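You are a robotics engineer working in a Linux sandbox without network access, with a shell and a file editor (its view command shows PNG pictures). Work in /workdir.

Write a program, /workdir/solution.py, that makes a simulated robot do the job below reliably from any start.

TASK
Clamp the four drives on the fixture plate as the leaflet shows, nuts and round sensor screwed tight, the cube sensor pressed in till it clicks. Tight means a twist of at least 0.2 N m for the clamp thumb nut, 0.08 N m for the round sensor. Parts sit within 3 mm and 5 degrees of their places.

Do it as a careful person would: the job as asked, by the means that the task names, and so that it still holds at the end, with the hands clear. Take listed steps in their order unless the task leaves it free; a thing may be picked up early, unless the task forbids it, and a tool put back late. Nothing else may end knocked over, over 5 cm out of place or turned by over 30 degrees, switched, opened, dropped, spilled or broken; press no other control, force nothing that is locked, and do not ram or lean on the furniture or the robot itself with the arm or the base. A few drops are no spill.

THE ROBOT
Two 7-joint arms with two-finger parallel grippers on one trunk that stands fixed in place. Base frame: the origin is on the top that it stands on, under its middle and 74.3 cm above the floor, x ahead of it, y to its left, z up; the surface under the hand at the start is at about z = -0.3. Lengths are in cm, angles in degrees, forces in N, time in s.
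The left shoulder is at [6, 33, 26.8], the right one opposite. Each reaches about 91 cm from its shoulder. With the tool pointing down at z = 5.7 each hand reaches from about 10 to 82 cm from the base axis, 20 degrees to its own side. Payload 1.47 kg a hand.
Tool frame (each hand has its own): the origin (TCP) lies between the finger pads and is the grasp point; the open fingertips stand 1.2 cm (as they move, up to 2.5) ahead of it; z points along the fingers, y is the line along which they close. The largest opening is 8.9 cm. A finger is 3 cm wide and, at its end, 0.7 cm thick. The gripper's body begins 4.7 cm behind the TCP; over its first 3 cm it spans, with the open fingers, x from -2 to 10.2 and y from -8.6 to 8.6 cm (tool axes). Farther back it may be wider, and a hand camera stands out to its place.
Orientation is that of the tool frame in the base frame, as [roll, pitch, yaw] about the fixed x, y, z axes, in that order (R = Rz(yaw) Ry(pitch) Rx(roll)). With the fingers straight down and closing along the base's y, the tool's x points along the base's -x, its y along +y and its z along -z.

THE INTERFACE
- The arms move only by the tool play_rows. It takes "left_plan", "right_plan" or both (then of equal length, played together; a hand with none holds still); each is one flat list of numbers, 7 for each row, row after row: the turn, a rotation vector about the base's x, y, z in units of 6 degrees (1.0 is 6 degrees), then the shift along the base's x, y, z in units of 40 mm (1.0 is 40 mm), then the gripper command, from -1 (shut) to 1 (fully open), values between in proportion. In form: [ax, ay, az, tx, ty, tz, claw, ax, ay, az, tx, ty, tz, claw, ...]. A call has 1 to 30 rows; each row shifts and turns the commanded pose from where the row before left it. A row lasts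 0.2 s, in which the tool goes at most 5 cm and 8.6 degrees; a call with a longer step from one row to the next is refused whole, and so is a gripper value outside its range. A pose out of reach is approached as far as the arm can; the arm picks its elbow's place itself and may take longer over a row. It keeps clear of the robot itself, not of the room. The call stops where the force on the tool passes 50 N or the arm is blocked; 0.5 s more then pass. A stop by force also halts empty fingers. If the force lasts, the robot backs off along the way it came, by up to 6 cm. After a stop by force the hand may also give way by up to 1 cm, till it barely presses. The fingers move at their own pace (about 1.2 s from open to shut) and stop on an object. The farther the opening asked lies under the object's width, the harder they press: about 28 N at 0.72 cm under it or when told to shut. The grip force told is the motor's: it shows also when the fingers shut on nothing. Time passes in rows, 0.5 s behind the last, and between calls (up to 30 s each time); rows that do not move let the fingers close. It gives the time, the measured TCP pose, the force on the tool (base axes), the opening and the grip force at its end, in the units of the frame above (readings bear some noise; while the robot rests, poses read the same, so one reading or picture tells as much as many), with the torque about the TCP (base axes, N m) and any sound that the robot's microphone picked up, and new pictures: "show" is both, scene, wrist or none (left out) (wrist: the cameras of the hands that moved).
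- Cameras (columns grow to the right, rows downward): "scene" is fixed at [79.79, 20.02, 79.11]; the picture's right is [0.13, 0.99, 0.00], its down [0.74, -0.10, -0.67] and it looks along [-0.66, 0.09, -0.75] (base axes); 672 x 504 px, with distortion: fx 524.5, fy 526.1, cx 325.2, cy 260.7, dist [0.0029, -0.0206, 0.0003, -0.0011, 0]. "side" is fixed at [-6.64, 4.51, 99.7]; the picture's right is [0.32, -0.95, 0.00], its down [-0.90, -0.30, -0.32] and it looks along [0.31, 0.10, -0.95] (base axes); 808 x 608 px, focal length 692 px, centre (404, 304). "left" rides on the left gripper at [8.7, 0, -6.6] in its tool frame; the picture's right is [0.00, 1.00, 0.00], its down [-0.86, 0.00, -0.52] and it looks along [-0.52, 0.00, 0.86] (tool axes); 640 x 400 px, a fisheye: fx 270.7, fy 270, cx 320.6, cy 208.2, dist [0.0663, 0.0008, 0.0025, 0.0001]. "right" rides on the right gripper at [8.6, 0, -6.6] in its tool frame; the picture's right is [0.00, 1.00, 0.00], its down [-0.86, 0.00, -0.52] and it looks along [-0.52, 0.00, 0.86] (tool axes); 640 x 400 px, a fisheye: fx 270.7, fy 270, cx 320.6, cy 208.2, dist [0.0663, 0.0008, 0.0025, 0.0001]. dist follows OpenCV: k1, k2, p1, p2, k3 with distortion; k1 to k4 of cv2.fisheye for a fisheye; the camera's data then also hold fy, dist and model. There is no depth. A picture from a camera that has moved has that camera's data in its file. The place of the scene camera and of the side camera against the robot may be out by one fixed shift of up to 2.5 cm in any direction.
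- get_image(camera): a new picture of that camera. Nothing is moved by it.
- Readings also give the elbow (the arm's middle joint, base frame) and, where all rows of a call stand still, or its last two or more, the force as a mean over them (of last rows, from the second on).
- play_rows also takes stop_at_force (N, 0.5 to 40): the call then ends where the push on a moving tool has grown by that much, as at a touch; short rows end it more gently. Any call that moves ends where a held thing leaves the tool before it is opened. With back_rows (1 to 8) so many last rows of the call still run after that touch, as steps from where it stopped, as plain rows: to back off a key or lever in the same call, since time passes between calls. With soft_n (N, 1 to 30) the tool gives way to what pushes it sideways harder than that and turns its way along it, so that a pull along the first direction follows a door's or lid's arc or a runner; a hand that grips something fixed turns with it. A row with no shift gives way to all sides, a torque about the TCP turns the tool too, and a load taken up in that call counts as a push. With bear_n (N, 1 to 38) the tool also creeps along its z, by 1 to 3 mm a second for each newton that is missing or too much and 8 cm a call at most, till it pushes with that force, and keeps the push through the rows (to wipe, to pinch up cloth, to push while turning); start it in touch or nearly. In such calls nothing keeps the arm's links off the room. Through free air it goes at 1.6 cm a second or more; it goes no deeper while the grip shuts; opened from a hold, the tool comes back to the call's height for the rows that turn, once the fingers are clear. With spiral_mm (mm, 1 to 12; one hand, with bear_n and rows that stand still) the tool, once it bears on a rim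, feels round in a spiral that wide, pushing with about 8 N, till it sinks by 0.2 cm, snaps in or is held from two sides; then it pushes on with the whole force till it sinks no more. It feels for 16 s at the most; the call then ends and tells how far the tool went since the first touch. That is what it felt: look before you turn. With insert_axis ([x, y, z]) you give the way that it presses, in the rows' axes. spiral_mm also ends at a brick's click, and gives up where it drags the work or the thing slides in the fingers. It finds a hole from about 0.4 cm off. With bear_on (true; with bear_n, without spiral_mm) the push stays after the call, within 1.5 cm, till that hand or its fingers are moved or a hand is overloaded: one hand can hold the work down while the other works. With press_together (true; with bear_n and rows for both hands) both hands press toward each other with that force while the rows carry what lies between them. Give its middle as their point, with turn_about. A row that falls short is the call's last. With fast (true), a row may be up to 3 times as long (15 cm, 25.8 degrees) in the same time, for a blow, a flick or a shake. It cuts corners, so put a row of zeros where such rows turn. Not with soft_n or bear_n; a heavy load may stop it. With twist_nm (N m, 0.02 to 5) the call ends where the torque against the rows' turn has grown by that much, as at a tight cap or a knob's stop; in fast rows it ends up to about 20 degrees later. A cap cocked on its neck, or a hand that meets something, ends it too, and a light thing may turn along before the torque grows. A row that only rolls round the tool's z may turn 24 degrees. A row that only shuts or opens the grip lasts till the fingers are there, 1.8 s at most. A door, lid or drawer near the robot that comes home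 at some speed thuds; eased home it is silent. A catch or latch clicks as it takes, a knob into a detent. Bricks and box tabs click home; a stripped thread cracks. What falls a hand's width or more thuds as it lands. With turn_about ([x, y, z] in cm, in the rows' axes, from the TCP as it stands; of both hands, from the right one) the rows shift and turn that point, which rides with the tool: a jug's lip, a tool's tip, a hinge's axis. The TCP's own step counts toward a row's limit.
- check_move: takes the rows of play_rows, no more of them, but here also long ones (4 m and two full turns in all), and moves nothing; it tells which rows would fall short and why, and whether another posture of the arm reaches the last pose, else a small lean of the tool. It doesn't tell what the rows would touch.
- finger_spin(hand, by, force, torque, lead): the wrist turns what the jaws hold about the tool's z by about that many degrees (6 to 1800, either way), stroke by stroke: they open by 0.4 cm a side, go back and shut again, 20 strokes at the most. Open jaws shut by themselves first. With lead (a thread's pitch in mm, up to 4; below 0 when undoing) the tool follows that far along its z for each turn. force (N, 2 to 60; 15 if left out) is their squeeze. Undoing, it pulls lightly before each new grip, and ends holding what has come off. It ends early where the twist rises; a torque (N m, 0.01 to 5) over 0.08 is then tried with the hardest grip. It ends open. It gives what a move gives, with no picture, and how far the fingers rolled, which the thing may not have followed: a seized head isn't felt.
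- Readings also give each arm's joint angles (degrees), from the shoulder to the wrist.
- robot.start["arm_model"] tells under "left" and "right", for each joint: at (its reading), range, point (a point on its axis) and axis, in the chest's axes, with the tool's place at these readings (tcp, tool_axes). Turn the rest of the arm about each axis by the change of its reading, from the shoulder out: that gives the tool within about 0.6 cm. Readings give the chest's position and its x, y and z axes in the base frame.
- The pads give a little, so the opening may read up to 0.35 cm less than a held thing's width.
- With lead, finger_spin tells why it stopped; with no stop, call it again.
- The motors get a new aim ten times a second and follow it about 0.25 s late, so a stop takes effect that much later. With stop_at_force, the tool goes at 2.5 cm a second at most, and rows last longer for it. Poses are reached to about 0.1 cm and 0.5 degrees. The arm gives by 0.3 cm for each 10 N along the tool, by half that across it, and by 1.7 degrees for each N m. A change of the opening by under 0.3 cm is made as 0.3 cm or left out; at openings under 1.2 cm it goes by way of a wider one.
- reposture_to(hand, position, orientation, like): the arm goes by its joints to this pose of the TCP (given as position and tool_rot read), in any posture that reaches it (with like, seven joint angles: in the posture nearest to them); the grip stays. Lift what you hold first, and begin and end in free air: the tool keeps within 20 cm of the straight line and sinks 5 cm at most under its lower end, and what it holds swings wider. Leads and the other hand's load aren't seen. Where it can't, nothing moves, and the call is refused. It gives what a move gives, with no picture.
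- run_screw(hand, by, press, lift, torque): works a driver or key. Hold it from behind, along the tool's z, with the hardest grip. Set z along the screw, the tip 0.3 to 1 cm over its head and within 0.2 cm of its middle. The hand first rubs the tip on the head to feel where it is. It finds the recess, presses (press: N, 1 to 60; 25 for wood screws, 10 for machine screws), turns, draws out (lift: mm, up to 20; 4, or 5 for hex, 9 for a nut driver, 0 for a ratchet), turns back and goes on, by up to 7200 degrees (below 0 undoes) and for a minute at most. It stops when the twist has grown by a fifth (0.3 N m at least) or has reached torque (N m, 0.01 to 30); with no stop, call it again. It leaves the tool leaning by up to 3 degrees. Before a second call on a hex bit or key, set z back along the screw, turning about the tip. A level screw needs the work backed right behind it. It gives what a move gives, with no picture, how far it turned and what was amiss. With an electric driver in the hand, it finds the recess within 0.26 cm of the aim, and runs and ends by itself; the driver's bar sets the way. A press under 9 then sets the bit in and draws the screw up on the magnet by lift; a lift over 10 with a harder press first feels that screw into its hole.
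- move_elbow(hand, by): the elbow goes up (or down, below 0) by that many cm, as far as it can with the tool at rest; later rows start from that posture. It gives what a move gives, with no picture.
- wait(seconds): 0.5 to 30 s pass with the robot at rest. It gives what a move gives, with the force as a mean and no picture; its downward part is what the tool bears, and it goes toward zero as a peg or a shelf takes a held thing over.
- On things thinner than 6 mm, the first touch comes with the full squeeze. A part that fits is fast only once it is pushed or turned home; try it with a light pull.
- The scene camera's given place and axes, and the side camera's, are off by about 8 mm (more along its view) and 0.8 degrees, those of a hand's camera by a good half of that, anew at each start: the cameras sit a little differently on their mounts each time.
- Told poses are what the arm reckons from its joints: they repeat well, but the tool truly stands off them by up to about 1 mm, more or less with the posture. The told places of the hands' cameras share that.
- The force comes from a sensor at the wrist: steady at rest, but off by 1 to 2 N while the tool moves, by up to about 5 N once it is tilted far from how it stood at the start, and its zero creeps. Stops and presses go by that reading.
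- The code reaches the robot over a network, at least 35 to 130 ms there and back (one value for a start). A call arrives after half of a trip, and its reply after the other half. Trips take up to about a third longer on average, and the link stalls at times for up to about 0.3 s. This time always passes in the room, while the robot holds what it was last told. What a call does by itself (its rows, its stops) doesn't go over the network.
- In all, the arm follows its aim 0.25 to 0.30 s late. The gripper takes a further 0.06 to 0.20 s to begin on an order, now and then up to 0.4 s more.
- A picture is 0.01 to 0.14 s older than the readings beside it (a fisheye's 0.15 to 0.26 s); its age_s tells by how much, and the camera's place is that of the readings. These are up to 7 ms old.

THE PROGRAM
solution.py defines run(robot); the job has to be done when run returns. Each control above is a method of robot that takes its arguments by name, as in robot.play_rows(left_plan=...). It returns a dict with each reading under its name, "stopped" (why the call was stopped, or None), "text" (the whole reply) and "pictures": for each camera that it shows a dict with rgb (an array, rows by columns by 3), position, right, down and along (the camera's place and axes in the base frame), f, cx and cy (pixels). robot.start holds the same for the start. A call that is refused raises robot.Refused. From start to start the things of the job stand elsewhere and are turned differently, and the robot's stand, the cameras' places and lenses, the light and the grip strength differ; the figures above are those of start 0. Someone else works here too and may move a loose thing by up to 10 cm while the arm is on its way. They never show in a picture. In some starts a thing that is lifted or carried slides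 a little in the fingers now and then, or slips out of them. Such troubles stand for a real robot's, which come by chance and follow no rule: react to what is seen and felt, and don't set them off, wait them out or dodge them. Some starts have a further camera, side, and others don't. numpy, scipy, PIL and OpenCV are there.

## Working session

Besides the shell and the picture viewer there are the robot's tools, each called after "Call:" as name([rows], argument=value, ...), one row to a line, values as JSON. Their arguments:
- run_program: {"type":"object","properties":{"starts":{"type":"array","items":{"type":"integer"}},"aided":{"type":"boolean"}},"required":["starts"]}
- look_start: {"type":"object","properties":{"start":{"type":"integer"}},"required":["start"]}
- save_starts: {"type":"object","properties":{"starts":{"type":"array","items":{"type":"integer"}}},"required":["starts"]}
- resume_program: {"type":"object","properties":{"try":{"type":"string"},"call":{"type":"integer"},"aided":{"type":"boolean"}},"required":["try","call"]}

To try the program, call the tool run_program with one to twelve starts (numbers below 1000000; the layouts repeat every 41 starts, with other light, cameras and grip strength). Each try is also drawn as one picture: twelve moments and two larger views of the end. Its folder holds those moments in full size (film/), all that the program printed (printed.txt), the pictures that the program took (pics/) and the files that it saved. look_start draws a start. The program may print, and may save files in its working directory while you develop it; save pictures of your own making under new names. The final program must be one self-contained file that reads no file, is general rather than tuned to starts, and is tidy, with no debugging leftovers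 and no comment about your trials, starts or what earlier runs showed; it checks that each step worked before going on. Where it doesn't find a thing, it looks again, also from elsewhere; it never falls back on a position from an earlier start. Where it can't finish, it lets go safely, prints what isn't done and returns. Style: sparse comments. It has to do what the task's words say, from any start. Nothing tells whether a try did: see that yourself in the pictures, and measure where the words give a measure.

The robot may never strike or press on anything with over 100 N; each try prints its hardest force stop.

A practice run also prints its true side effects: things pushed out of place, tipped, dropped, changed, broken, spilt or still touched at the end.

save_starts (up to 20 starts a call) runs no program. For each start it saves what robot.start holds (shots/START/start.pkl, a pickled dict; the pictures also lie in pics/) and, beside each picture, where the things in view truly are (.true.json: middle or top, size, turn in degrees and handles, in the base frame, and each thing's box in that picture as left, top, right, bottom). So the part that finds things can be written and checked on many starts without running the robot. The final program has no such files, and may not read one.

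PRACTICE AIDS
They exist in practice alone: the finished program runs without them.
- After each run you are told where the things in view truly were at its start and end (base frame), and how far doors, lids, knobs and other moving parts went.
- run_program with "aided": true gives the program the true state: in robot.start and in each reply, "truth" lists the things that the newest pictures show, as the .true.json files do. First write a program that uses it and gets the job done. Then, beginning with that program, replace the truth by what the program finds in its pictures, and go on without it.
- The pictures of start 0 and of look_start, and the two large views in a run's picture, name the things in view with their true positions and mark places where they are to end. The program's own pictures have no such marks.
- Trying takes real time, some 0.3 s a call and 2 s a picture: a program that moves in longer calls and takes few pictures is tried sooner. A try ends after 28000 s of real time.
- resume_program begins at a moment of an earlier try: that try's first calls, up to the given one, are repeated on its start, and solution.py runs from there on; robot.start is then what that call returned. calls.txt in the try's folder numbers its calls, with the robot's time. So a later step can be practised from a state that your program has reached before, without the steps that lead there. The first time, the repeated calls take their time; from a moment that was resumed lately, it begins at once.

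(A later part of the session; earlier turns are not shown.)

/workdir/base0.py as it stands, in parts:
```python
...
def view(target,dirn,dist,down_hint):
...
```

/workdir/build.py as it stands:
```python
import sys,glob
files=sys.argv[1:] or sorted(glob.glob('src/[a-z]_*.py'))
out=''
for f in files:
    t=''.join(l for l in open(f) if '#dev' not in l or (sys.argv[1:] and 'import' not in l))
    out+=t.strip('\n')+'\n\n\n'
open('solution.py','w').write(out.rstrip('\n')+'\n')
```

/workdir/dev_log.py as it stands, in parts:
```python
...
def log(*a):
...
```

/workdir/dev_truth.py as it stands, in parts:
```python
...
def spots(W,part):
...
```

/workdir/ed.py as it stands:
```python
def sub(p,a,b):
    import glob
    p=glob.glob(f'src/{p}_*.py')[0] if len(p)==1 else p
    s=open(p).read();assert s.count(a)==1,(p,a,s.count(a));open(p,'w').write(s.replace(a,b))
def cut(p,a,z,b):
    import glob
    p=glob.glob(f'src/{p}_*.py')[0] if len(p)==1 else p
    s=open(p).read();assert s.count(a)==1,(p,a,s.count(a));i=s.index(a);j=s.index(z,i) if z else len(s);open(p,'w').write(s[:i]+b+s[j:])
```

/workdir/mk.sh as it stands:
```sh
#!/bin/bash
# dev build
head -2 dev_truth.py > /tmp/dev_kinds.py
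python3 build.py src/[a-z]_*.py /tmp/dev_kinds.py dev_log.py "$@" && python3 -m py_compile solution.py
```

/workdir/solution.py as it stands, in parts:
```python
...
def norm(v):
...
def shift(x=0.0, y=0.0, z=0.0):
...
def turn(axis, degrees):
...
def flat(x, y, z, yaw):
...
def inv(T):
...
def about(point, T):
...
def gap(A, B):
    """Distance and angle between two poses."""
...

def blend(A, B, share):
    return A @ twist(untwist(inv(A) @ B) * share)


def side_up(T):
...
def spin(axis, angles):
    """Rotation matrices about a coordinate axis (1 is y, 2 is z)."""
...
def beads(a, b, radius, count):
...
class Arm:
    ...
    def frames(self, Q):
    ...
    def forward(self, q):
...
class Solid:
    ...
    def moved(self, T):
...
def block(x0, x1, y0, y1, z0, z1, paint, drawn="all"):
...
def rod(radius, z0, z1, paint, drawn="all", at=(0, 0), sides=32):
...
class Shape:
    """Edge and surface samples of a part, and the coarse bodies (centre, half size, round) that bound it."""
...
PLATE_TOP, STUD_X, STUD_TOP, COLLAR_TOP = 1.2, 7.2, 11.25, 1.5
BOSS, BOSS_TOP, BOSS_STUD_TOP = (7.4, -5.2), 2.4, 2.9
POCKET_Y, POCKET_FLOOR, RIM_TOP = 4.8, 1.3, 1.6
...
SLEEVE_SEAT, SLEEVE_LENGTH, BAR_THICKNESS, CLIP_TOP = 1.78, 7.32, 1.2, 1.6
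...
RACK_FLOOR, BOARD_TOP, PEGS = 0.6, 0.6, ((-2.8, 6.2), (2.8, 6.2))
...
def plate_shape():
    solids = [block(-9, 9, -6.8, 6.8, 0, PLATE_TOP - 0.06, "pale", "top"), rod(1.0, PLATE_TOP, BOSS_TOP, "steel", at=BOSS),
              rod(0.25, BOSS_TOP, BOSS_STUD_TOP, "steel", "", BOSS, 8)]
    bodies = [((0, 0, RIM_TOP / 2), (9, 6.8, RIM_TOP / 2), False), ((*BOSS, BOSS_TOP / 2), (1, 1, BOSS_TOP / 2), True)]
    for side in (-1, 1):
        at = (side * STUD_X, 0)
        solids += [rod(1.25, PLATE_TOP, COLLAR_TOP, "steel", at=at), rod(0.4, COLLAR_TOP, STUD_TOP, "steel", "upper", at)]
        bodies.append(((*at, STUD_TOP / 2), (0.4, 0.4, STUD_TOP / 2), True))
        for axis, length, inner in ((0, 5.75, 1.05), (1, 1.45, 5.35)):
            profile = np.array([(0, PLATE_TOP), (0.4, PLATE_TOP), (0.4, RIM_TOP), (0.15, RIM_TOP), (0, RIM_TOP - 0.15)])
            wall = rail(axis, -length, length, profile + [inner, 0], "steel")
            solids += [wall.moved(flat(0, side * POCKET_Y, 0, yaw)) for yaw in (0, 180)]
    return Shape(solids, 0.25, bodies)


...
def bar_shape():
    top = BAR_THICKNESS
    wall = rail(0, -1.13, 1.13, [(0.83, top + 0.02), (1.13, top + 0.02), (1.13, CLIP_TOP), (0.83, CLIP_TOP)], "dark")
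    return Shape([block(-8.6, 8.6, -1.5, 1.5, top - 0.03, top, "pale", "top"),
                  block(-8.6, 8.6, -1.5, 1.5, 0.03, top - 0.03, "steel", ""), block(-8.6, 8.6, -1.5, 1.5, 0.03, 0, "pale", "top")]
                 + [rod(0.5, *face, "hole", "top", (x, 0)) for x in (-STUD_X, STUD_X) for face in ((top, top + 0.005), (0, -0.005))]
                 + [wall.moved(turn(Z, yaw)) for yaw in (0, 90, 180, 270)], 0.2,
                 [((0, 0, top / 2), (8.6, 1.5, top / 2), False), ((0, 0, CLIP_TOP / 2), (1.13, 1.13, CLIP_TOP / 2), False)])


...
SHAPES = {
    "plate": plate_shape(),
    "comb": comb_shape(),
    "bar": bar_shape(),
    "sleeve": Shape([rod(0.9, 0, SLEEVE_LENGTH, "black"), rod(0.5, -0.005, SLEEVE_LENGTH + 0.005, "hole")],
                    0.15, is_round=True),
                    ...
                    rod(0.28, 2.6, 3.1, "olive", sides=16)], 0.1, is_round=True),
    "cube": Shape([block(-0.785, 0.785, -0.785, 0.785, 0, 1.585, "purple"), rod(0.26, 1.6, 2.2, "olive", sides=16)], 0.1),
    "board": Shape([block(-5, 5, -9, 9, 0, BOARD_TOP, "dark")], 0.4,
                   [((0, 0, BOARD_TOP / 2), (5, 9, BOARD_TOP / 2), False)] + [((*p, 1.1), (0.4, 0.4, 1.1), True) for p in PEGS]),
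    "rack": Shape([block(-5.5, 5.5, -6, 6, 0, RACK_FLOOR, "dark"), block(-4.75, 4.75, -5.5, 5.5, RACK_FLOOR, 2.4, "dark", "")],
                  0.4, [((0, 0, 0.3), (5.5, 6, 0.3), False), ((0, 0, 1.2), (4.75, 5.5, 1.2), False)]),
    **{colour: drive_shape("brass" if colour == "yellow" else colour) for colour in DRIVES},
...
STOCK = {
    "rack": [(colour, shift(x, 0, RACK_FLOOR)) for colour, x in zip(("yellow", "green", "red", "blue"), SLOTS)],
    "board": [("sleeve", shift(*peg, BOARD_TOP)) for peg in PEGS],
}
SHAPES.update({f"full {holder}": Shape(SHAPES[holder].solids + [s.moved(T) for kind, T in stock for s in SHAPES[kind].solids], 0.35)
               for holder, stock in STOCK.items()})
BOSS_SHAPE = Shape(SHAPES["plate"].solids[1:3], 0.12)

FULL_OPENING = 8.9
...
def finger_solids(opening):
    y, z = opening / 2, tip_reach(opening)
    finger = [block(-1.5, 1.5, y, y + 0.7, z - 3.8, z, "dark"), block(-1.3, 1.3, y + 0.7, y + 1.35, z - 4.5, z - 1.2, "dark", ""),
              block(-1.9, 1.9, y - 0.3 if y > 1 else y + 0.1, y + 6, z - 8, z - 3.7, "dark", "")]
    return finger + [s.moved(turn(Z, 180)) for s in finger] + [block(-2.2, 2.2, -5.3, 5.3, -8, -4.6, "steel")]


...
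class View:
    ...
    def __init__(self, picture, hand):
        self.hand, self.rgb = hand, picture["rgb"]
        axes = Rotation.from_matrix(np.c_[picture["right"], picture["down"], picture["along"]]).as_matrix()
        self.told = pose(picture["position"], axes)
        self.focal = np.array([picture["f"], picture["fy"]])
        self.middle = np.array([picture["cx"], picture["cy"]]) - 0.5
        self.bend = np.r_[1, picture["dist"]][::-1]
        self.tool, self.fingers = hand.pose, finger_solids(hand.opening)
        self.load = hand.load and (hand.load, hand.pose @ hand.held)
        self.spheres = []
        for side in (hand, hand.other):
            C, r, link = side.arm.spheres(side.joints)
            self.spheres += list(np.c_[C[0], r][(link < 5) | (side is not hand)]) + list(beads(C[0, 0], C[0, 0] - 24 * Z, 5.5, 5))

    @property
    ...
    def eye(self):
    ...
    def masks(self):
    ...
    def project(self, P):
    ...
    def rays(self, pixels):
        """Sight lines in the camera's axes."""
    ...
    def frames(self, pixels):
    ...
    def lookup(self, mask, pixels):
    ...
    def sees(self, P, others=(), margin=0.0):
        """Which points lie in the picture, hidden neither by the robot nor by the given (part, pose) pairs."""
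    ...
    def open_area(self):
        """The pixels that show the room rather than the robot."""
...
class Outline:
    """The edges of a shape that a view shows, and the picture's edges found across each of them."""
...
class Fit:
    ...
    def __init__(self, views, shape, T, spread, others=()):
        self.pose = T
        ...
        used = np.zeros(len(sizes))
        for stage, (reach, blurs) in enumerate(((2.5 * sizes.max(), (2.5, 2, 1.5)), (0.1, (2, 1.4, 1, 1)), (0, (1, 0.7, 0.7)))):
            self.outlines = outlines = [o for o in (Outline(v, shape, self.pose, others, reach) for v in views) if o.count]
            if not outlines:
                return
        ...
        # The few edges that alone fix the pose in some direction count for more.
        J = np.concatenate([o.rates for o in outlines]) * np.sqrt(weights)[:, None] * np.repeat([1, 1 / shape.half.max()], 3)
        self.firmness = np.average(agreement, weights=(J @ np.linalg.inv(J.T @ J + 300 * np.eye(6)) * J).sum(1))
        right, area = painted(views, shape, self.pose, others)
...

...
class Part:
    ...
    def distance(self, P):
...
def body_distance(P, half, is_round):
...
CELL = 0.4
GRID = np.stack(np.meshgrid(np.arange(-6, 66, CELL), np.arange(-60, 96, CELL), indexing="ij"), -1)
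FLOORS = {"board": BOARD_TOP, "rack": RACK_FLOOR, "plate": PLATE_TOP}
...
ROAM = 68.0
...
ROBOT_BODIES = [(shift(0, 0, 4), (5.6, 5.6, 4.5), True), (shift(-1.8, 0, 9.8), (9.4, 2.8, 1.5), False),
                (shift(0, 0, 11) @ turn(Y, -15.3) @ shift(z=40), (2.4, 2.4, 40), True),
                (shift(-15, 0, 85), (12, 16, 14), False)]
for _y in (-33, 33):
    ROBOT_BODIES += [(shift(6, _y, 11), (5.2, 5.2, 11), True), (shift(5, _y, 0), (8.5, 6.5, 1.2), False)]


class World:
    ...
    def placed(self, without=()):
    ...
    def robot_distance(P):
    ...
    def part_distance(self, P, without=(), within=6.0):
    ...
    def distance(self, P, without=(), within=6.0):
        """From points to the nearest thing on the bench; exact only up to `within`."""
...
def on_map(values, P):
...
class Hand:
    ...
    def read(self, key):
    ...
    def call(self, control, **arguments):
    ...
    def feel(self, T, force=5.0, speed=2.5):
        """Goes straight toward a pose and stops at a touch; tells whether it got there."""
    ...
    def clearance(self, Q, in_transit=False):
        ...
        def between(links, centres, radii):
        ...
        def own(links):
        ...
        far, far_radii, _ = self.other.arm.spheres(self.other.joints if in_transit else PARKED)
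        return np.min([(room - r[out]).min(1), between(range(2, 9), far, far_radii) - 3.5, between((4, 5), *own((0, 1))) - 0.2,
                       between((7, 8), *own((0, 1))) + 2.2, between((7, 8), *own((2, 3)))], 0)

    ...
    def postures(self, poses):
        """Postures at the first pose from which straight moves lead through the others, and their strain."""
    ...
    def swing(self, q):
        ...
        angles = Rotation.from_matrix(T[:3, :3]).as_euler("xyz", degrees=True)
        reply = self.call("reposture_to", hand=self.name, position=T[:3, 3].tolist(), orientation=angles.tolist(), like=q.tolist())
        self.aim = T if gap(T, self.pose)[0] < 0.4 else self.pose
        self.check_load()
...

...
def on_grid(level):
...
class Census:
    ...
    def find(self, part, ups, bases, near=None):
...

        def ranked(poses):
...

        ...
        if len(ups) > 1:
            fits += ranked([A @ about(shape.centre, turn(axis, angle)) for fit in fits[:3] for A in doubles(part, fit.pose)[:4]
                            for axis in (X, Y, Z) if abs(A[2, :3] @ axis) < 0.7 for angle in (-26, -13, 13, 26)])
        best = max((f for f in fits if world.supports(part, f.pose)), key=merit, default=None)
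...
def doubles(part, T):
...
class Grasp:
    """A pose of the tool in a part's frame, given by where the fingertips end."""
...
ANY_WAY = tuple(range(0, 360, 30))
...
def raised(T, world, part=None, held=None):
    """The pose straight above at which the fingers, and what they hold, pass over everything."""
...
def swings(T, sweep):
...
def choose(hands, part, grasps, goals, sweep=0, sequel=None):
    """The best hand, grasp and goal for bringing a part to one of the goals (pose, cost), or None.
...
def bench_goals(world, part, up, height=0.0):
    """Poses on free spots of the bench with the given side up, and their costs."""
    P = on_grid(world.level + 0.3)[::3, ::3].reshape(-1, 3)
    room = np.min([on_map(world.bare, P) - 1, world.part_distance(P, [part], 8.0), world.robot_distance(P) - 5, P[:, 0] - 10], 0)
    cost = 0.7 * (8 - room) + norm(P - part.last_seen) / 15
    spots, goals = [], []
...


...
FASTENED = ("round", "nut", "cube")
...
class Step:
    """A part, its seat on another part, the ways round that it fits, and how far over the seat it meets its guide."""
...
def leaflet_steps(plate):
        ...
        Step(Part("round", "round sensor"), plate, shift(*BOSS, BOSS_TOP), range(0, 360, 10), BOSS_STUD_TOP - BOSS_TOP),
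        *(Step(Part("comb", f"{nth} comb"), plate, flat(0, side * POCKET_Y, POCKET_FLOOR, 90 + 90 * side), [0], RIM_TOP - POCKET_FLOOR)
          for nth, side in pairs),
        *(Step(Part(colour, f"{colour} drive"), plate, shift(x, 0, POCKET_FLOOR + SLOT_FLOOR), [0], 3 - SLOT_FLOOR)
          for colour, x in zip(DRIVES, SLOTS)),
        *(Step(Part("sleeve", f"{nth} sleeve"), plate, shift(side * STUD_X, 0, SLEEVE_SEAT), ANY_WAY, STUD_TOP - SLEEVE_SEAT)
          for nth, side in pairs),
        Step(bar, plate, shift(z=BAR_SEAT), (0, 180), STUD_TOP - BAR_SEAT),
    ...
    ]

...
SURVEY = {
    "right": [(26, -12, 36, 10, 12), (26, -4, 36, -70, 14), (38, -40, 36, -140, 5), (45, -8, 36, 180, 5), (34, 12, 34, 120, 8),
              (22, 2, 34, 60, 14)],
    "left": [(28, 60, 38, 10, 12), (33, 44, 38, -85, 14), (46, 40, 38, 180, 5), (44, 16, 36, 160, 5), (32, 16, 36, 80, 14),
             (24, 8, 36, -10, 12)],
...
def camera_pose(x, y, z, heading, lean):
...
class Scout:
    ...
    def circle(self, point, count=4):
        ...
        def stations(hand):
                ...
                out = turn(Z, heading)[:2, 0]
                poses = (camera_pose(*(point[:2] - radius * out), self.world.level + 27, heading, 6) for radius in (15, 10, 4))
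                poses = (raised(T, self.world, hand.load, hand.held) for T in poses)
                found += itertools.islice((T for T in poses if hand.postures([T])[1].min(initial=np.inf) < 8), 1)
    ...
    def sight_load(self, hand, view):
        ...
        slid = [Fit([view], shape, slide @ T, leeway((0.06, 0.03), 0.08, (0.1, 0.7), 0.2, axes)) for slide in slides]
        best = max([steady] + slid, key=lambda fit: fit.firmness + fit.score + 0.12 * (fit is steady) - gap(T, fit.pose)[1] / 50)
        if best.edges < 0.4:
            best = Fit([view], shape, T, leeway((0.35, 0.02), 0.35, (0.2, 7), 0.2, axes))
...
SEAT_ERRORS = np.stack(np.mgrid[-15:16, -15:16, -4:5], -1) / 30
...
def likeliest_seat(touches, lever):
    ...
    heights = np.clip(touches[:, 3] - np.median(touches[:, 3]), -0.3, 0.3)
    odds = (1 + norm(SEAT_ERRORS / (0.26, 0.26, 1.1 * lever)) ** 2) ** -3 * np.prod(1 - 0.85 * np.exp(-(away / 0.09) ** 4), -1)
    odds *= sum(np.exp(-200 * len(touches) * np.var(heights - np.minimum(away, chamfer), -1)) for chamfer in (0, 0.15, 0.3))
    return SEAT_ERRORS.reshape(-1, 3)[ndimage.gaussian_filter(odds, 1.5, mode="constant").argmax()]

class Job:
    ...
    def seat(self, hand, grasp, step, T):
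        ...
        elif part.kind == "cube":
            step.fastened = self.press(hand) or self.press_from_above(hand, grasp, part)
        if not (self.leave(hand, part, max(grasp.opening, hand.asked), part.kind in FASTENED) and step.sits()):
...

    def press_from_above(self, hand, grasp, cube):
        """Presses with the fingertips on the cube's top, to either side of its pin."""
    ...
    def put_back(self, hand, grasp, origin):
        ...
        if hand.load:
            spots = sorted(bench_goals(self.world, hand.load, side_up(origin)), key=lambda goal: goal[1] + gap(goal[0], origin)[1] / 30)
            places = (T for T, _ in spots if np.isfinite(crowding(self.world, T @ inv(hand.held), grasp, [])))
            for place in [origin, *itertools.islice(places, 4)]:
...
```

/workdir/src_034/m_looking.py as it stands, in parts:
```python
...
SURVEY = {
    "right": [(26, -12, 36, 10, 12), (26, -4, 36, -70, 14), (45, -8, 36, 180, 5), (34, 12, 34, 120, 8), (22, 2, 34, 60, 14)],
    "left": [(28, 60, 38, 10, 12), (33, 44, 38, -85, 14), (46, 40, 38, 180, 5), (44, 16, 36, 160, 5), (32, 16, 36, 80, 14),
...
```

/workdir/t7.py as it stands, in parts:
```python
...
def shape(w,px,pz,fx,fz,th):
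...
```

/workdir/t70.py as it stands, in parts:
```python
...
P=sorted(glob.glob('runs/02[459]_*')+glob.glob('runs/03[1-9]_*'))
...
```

```bash
cd /workdir && cat > /tmp/w.py <<'E'
import glob
R={
('c',131):'''    solids = [block(-9, 9, -6.8, 6.8, 0, PLATE_TOP - 0.06, "pale", "top"),
              rod(1.0, PLATE_TOP, BOSS_TOP, "steel", at=BOSS),''',
('c',136):'''        solids += [rod(1.25, PLATE_TOP, COLLAR_TOP, "steel", at=at),
                   rod(0.4, COLLAR_TOP, STUD_TOP, "steel", "upper", at)]''',
('c',161):'''                  block(-8.6, 8.6, -1.5, 1.5, 0.03, top - 0.03, "steel", ""),
                  block(-8.6, 8.6, -1.5, 1.5, 0.03, 0, "pale", "top")]''',
('c',162):'''                 + [rod(0.5, *face, "hole", "top", (x, 0))
                    for x in (-STUD_X, STUD_X) for face in ((top, top + 0.005), (0, -0.005))]''',
('c',164):'''                 [((0, 0, top / 2), (8.6, 1.5, top / 2), False),
                  ((0, 0, CLIP_TOP / 2), (1.13, 1.13, CLIP_TOP / 2), False)])''',
('c',183):'''    "cube": Shape([block(-0.785, 0.785, -0.785, 0.785, 0, 1.585, "purple"),
                   rod(0.26, 1.6, 2.2, "olive", sides=16)], 0.1),''',
('c',185):'''                   [((0, 0, BOARD_TOP / 2), (5, 9, BOARD_TOP / 2), False)]
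                   + [((*peg, 1.1), (0.4, 0.4, 1.1), True) for peg in PEGS]),''',
('c',186):'''    "rack": Shape([block(-5.5, 5.5, -6, 6, 0, RACK_FLOOR, "dark"),
                   block(-4.75, 4.75, -5.5, 5.5, RACK_FLOOR, 2.4, "dark", "")],''',
('c',195):'''SHAPES.update({
    f"full {holder}": Shape(SHAPES[holder].solids + [s.moved(T) for kind, T in stock for s in SHAPES[kind].solids],
                            0.35)
    for holder, stock in STOCK.items()})''',
('c',209):'''    finger = [block(-1.5, 1.5, y, y + 0.7, z - 3.8, z, "dark"),
              block(-1.3, 1.3, y + 0.7, y + 1.35, z - 4.5, z - 1.2, "dark", ""),''',
('d',48):'''            self.spheres += list(np.c_[C[0], r][(link < 5) | (side is not hand)])
            self.spheres += list(beads(C[0, 0], C[0, 0] - 24 * Z, 5.5, 5))''',
('d',83):'''        within = (pixels > 2) & (pixels < np.array(self.rgb.shape[1::-1]) - 3)
        return within.all(-1) & (norm(pixels - self.middle) < 305)''',
('d',153):'''        self.weights = (np.minimum(norm(along), 4) / 4 * np.where(rim, 1, 0.5)
                        * np.where(shape.paints[seen] == "steel", 0.5, 1))''',
('d',164):'''        peak = np.clip((after - before) / (4 * here - 2 * before - 2 * after + 1e-6), -1, 1)
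        self.offsets = (best + 3 + peak) / 2 - span''',
('d',167):'''        self.trust = (contrast ** 2 / (contrast ** 2 + 0.07 ** 2) * np.where(wrong & ~sheen, 0.35, 1)
                      * (0.7 + np.minimum(contrast, 0.3)))''',
('d',188):'''        stages = (2.5 * sizes.max(), (2.5, 2, 1.5)), (0.1, (2, 1.4, 1, 1)), (0, (1, 0.7, 0.7))
        for stage, (reach, blurs) in enumerate(stages):''',
('d',189):'''            outlines = [o for o in (Outline(v, shape, self.pose, others, reach) for v in views) if o.count]''',
('d',212):'''        J = np.concatenate([o.rates for o in outlines]) * np.sqrt(weights)[:, None]
        J *= np.repeat([1, 1 / shape.half.max()], 3)''',
('d',216):'''            shares = (right + 0.05 * area + 0.2) / (1.05 * area + 0.7)
            self.paint = np.exp(np.average(np.log(shares), weights=np.sqrt(area)))''',
('d',242):'''    turns = np.radians(np.r_[np.broadcast_to(tilt, 2), yaw])
    return np.kron(np.eye(2), axes) * np.r_[np.broadcast_to(aside, 2), up, turns]''',
('d',266):'''        rays, looks = view.rays(np.array([k.pt for k in keys])), np.sqrt(looks / looks.sum(1, keepdims=True))
        spots.append((rays[small], looks[small]))''',
('f',37):'''        return np.min([body_distance(local - centre, *body) for centre, *body in self.shape.bodies], 0)''',
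('f',92):'''        out = np.hypot(P[..., 0] - 6, np.maximum(np.abs(P[..., 1]) - 33, 0))
        return np.minimum(on_map(self.leaflets, feet), ROAM - out)''',
('f',125):'''        floors = [FLOORS.get(p.kind, 0) for p in self.placed([part]) if p.distance(below) < 0]
        return self.level + max(floors, default=0)''',
('f',140):'''    cells = np.moveaxis((P[..., :2] - GRID[0, 0]) / CELL, -1, 0)
    return ndimage.map_coordinates(values, cells, order=1, mode="nearest")''',
('g',84):'''            if "out of reach" in reply["text"] and not reply["stopped"] and differ(self.pose, T, 0.25, 3):''',
('g',157):'''        return np.min([(room - r[out]).min(1), between(range(2, 9), far, far_radii) - 3.5,
                       between((4, 5), *own((0, 1))) - 0.2,''',
('g',214):'''        detours = sum(norm(vias - q) + weight * norm(tips - self.arm.forward(q)[:3, 3]) for q in (start, goal))
        vias = vias[np.argsort(detours)]''',
('g',233):'''        bow = norm(path - np.linspace(path[0], path[-1], 15)).max()
        if bow > 16 or path[:, 2].min() < path[[0, -1], 2].min() - 3.5:''',
('g',249):'''        reply = self.call("reposture_to", hand=self.name, position=T[:3, 3].tolist(), orientation=angles.tolist(),
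                          like=q.tolist())''',
('h',71):'''                closeness = np.minimum(40 / norm(P - view.eye), 1.3)
                weight = np.float32(view.open_area[at] * view.frames(pixels) * closeness ** 3)''',
('h',82):'''        telling = np.flatnonzero(upper & np.isin(colours, list(self.views[0].masks)))
        inside = [(P[i], colours[i]) for i in rng.permutation(telling)[:70]]''',
('h',100):'''                steps = np.round((spin(2, np.radians(yaws)) @ point)[:, :2] / CELL).astype(int)
                stride = [padded.shape[1], 1]''',
('h',125):'''            to_parts = world.part_distance(on_grid(self.level + base)[area], [part])
            cells = np.argwhere(area)[to_parts < (0.7 if base else np.inf)]''',
('h',151):'''            fits += ranked([A @ about(shape.centre, turn(axis, angle))
                            for fit in fits[:3] for A in doubles(part, fit.pose)[:4]''',
('h',193):'''            coloured = view.lookup(view.masks[shape.solids[0].paint], view.project(P))
            total += facing * np.mean(view.sees(P, others) * (0.5 - coloured))''',
('k',70):'''        leans = np.radians((0, -20, 20, -40, 40))
        for depth, spare, offset, lean in itertools.product((2.2, 0.9), (0.9, 0.45), (0, -1, 1), leans):''',
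('k',108):'''    poses = [raised(T, hand.world, part, inv(grasp.tool)), T] + swings(T, 1.3 * sweep)[::6]
    return hand.postures(poses)[1].min(initial=np.inf)''',
('k',168):'''    room = np.min([on_map(world.bare, P) - 1, world.part_distance(P, [part], 8.0), world.robot_distance(P) - 5,
                   P[:, 0] - 10], 0)''',
('k',202):'''            elsewhere = [goal for goal in bench_goals(world, part, up) if differ(goal[0], part.pose, 3, 20)]''',
('k',222):'''        Q = P + slide
        return np.min([world.distance(Q, [part]), world.robot_distance(Q) - 2, on_map(world.bare, Q)], 0)''',
('k',256):'''    grasps = [Grasp(stud, -Z, turn(Z, way)[:3, 1], 0.8, 1.6, 0) for way in ANY_WAY]
    return choose(hands, plate, grasps, goals, 0, lambda goal: 0)''',
('m',27):'''        if self.part.kind == "cube" and self.fastened:
            height = 0.5
        return aside < 0.3 and -0.4 < over < height and angle < 5''',
('m',34):'''        *(Step(Part("comb", f"{nth} comb"), plate, flat(0, side * POCKET_Y, POCKET_FLOOR, 90 + 90 * side), [0],
               RIM_TOP - POCKET_FLOOR)''',
('m',38):'''        *(Step(Part("sleeve", f"{nth} sleeve"), plate, shift(side * STUD_X, 0, SLEEVE_SEAT), ANY_WAY,
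               STUD_TOP - SLEEVE_SEAT)''',
('m',51):'''    "right": [(26, -12, 36, 10, 12), (26, -4, 36, -70, 14), (38, -40, 36, -140, 5),''',
('m',52):'''              (45, -8, 36, 180, 5), (34, 12, 34, 120, 8), (22, 2, 34, 60, 14)],''',
('m',53):'''    "left": [(28, 60, 38, 10, 12), (33, 44, 38, -85, 14), (46, 40, 38, 180, 5),''',
('m',54):'''             (44, 16, 36, 160, 5), (32, 16, 36, 80, 14), (24, 8, 36, -10, 12)],''',
('m',85):'''        back = inv(self.plate.pose)
        solids = [s.moved(back @ p.pose) for p in parts if p.kind not in FASTENED for s in p.shape.solids]''',
('m',110):'''                poses = (camera_pose(*(point[:2] - radius * out), self.world.level + 27, heading, 6)
                         for radius in (15, 10, 4))''',
('m',232):'''        best = max([steady] + slid,
                   key=lambda fit: fit.firmness + fit.score + 0.12 * (fit is steady) - gap(T, fit.pose)[1] / 50)''',
('n',18):'''    odds = (1 + norm(SEAT_ERRORS / (0.26, 0.26, 1.1 * lever)) ** 2) ** -3
    odds *= np.prod(1 - 0.85 * np.exp(-(away / 0.09) ** 4), -1)''',
('n',19):'''    odds *= sum(np.exp(-200 * len(touches) * np.var(heights - np.minimum(away, chamfer), -1))
                for chamfer in (0, 0.15, 0.3))''',
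('n',81):'''        """Carries the load to just over a place on a base part, or else in the room; gives the tool's pose for it."""''',
('n',126):'''            held_down = not hand.feel(shift(z=0.6) @ hand.aim, 4 if threaded else 10, 1.5)
            if held_down and threaded and at[2, 3] < entry + 0.3:''',
('n',280):'''            spots = sorted(bench_goals(self.world, hand.load, side_up(origin)),
                           key=lambda goal: goal[1] + gap(goal[0], origin)[1] / 30)''',
}
for f in glob.glob('src_037/[a-z]_*.py'):
    n=f.split('/')[1];L=open(f).read().split('\n')
    open('src/'+n,'w').write('\n'.join(R.get((n[0],i+1),l) for i,l in enumerate(L)))
from ed import *
sub('a','''def blend(A, B, share):''','''def differ(A, B, distance, angle):
    return np.any(np.array(gap(A, B)) > (distance, angle))


def blend(A, B, share):''')
sub('n','self.press_from_above(hand, grasp, part)','self.press_from_above(hand, grasp)')
sub('n','def press_from_above(self, hand, grasp, cube):','def press_from_above(self, hand, grasp):')
sub('f','''                (shift(-15, 0, 85), (12, 16, 14), False)]
for _y in (-33, 33):
    ROBOT_BODIES += [(shift(6, _y, 11), (5.2, 5.2, 11), True), (shift(5, _y, 0), (8.5, 6.5, 1.2), False)]
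''','''                (shift(-15, 0, 85), (12, 16, 14), False),
                *((shift(6, y, 11), (5.2, 5.2, 11), True) for y in (-33, 33)),
                *((shift(5, y, 0), (8.5, 6.5, 1.2), False) for y in (-33, 33))]
''')
E
PYTHONPATH=. python3 /tmp/w.py; python3 build.py; python3 unused.py; awk 'length>120 {print FILENAME":"FNR": "$0}' solution.py; grep -n "outlines" t*.py dv.py dev_log.py | head -3; cat t70.py; grep -n "#" solution.py | grep -v -- '------'
```

```text
from dv import *
# the survey's finding on all recorded starts
P=sorted(glob.glob('runs/02[459]_*')+glob.glob('runs/03[1-9]_*'))
for path in P[int(sys.argv[1])::2]:
    if not os.path.exists(path+'/views.pkl') or sys.argv[2:] and not any(a in path for a in sys.argv[2:]): continue
    _,H,V=load(path,False,lambda i,d,D:d['tag'] is None);V=[v for v in V if v]
    if len(V)<8: continue
    st=pickle.load(open(path+'/states.pkl','rb'))[0]
    for n,m,g,*_ in st['hands']: H[n].mount,H[n].gains=m,g
    J=Job(Rb);S=J.scout;S.tour=lambda:V[:];S.circle=lambda p:[];import m_looking;m_looking.calibrate=lambda v:0
    L={};f0=Census.__dict__.get('f0',Census.find);Census.f0=f0
    def f(self,part,*a):
        r=f0(self,part,*a);L[part.name]=round(likeness(part,self.note[2]),2) if self.note[2] else 0;return r
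    Census.find=f;t0=time.time();S.survey();T=things(V);bad=[]
    for p in J.world.parts:
        c=[norm(x['centre']-p.centre) for x in T if TRUE_KINDS.get(x['name'])==p.kind] if p.pose is not None else [99]
        if c and min(c)>(1 if p.kind in('board',) else .4): bad.append((p.name,round(float(min(c)),1)))
    print(path[5:],bad,{k:float(v) for k,v in L.items() if v<1.25},'%.0fs'%(time.time()-t0),flush=True)
121:# Spheres (x, y, z, radius) that wrap each link, from its joint, with all joints at zero.
132:# Folded further, the forearm comes too near the shoulder.
337:# The leaflet's order, toward the round sensor.
409:# What the two holders come stocked with.
590:        # Glare can burn these two white.
606:        # Bright metal mirrors the bench along its lower edges.
686:        # The few edges that alone fix the pose in some direction count for more.
856:# The bench is mapped on a grid; rows run along x and columns along y.
860:# The heights at which a fallen part can come to lie.
864:# How far from the line between the shoulders the arms may swing.
866:# The robot's mast and the feet of its arms: pose, half size, round.
1105:            # A load stays over the bench.
1242:# Each kind's telling paint, the least score of a true fit, and the sides that can face up, the usual one first.
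1257:# Turns after which a part looks nearly the same.
1323:            # Slanted views show an upright band in front of the foot of its axis.
1397:            # The likeliest place on the whole bench is worth a closer look.
1490:# How far the hand rolls to either side while it screws a part on, and with how little it can make do.
1502:# For upright parts: ways round, width, lowest height of the pads, spare opening, shifts along the pads, leans.
1682:            # To get round the middle of an upturned nut, the fingertips have to stand out past its rim.
1737:        # Towed from aside its middle, the plate may swing round the stud.
1795:# Where each camera goes for the first look round: x, y, z, heading, lean.
1990:# Where a seat may be from where it is seen: along the pads, across them, and turned (as a shift of the part's ends).
1992:# Torque, lead in mm, most turns.
2101:            # Once past the rim, it is only rubbing on its guide.
2111:            # A thread that has taken holds the part down.Traceback (most recent call last):
  File "/workdir/unused.py", line 2, in <module>
    src=open('solution.py').read();t=ast.parse(src)
                                     ~~~~~~~~~^^^^^
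    return compile(source, filename, mode, flags,
                   _feature_version=feature_version, optimize=optimize)
  File "<unknown>", line 418
    for holder, stock in STOCK.items()})
IndentationError: unexpected indent
```

```bash
cd /workdir && sed -i '/^               for holder, stock in STOCK.items()})$/d' src/c_shapes.py && python3 build.py && python3 unused.py && awk 'length>120 {print FILENAME":"FNR": "$0}' solution.py; (OMP_NUM_THREADS=1 python3 t70.py 0 035_start8 & OMP_NUM_THREADS=1 python3 t70.py 1 035_start9; wait); OMP_NUM_THREADS=1 timeout 400 python3 t37.py 15 | tail -20
```

```text
unused ['run', '__init__', '_']
sight_load {'self'}
offer {'self'}
screw {'self'}
press {'self'}
2352 lines; {100: 197, 110: 88, 120: 0, 125: 0, 130: 0, 135: 0}
035_start82 [] {} 20s
035_start91 [] {} 21s
035_start84 [] {} 21s
035_start93 [] {} 21s
035_start86 [] {'second thumb nut': 1.2, 'cube sensor': 1.21} 20s
035_start95 [] {'second comb': 1.14} 21s
035_start89 [] {} 20s
15 tour 12/18 cu:lll legs 66 deg 5639 23
```

```bash
cd /workdir && ./mk.sh && rm -rf src_038 && cp -r src src_038
```

```text
(no output)
```

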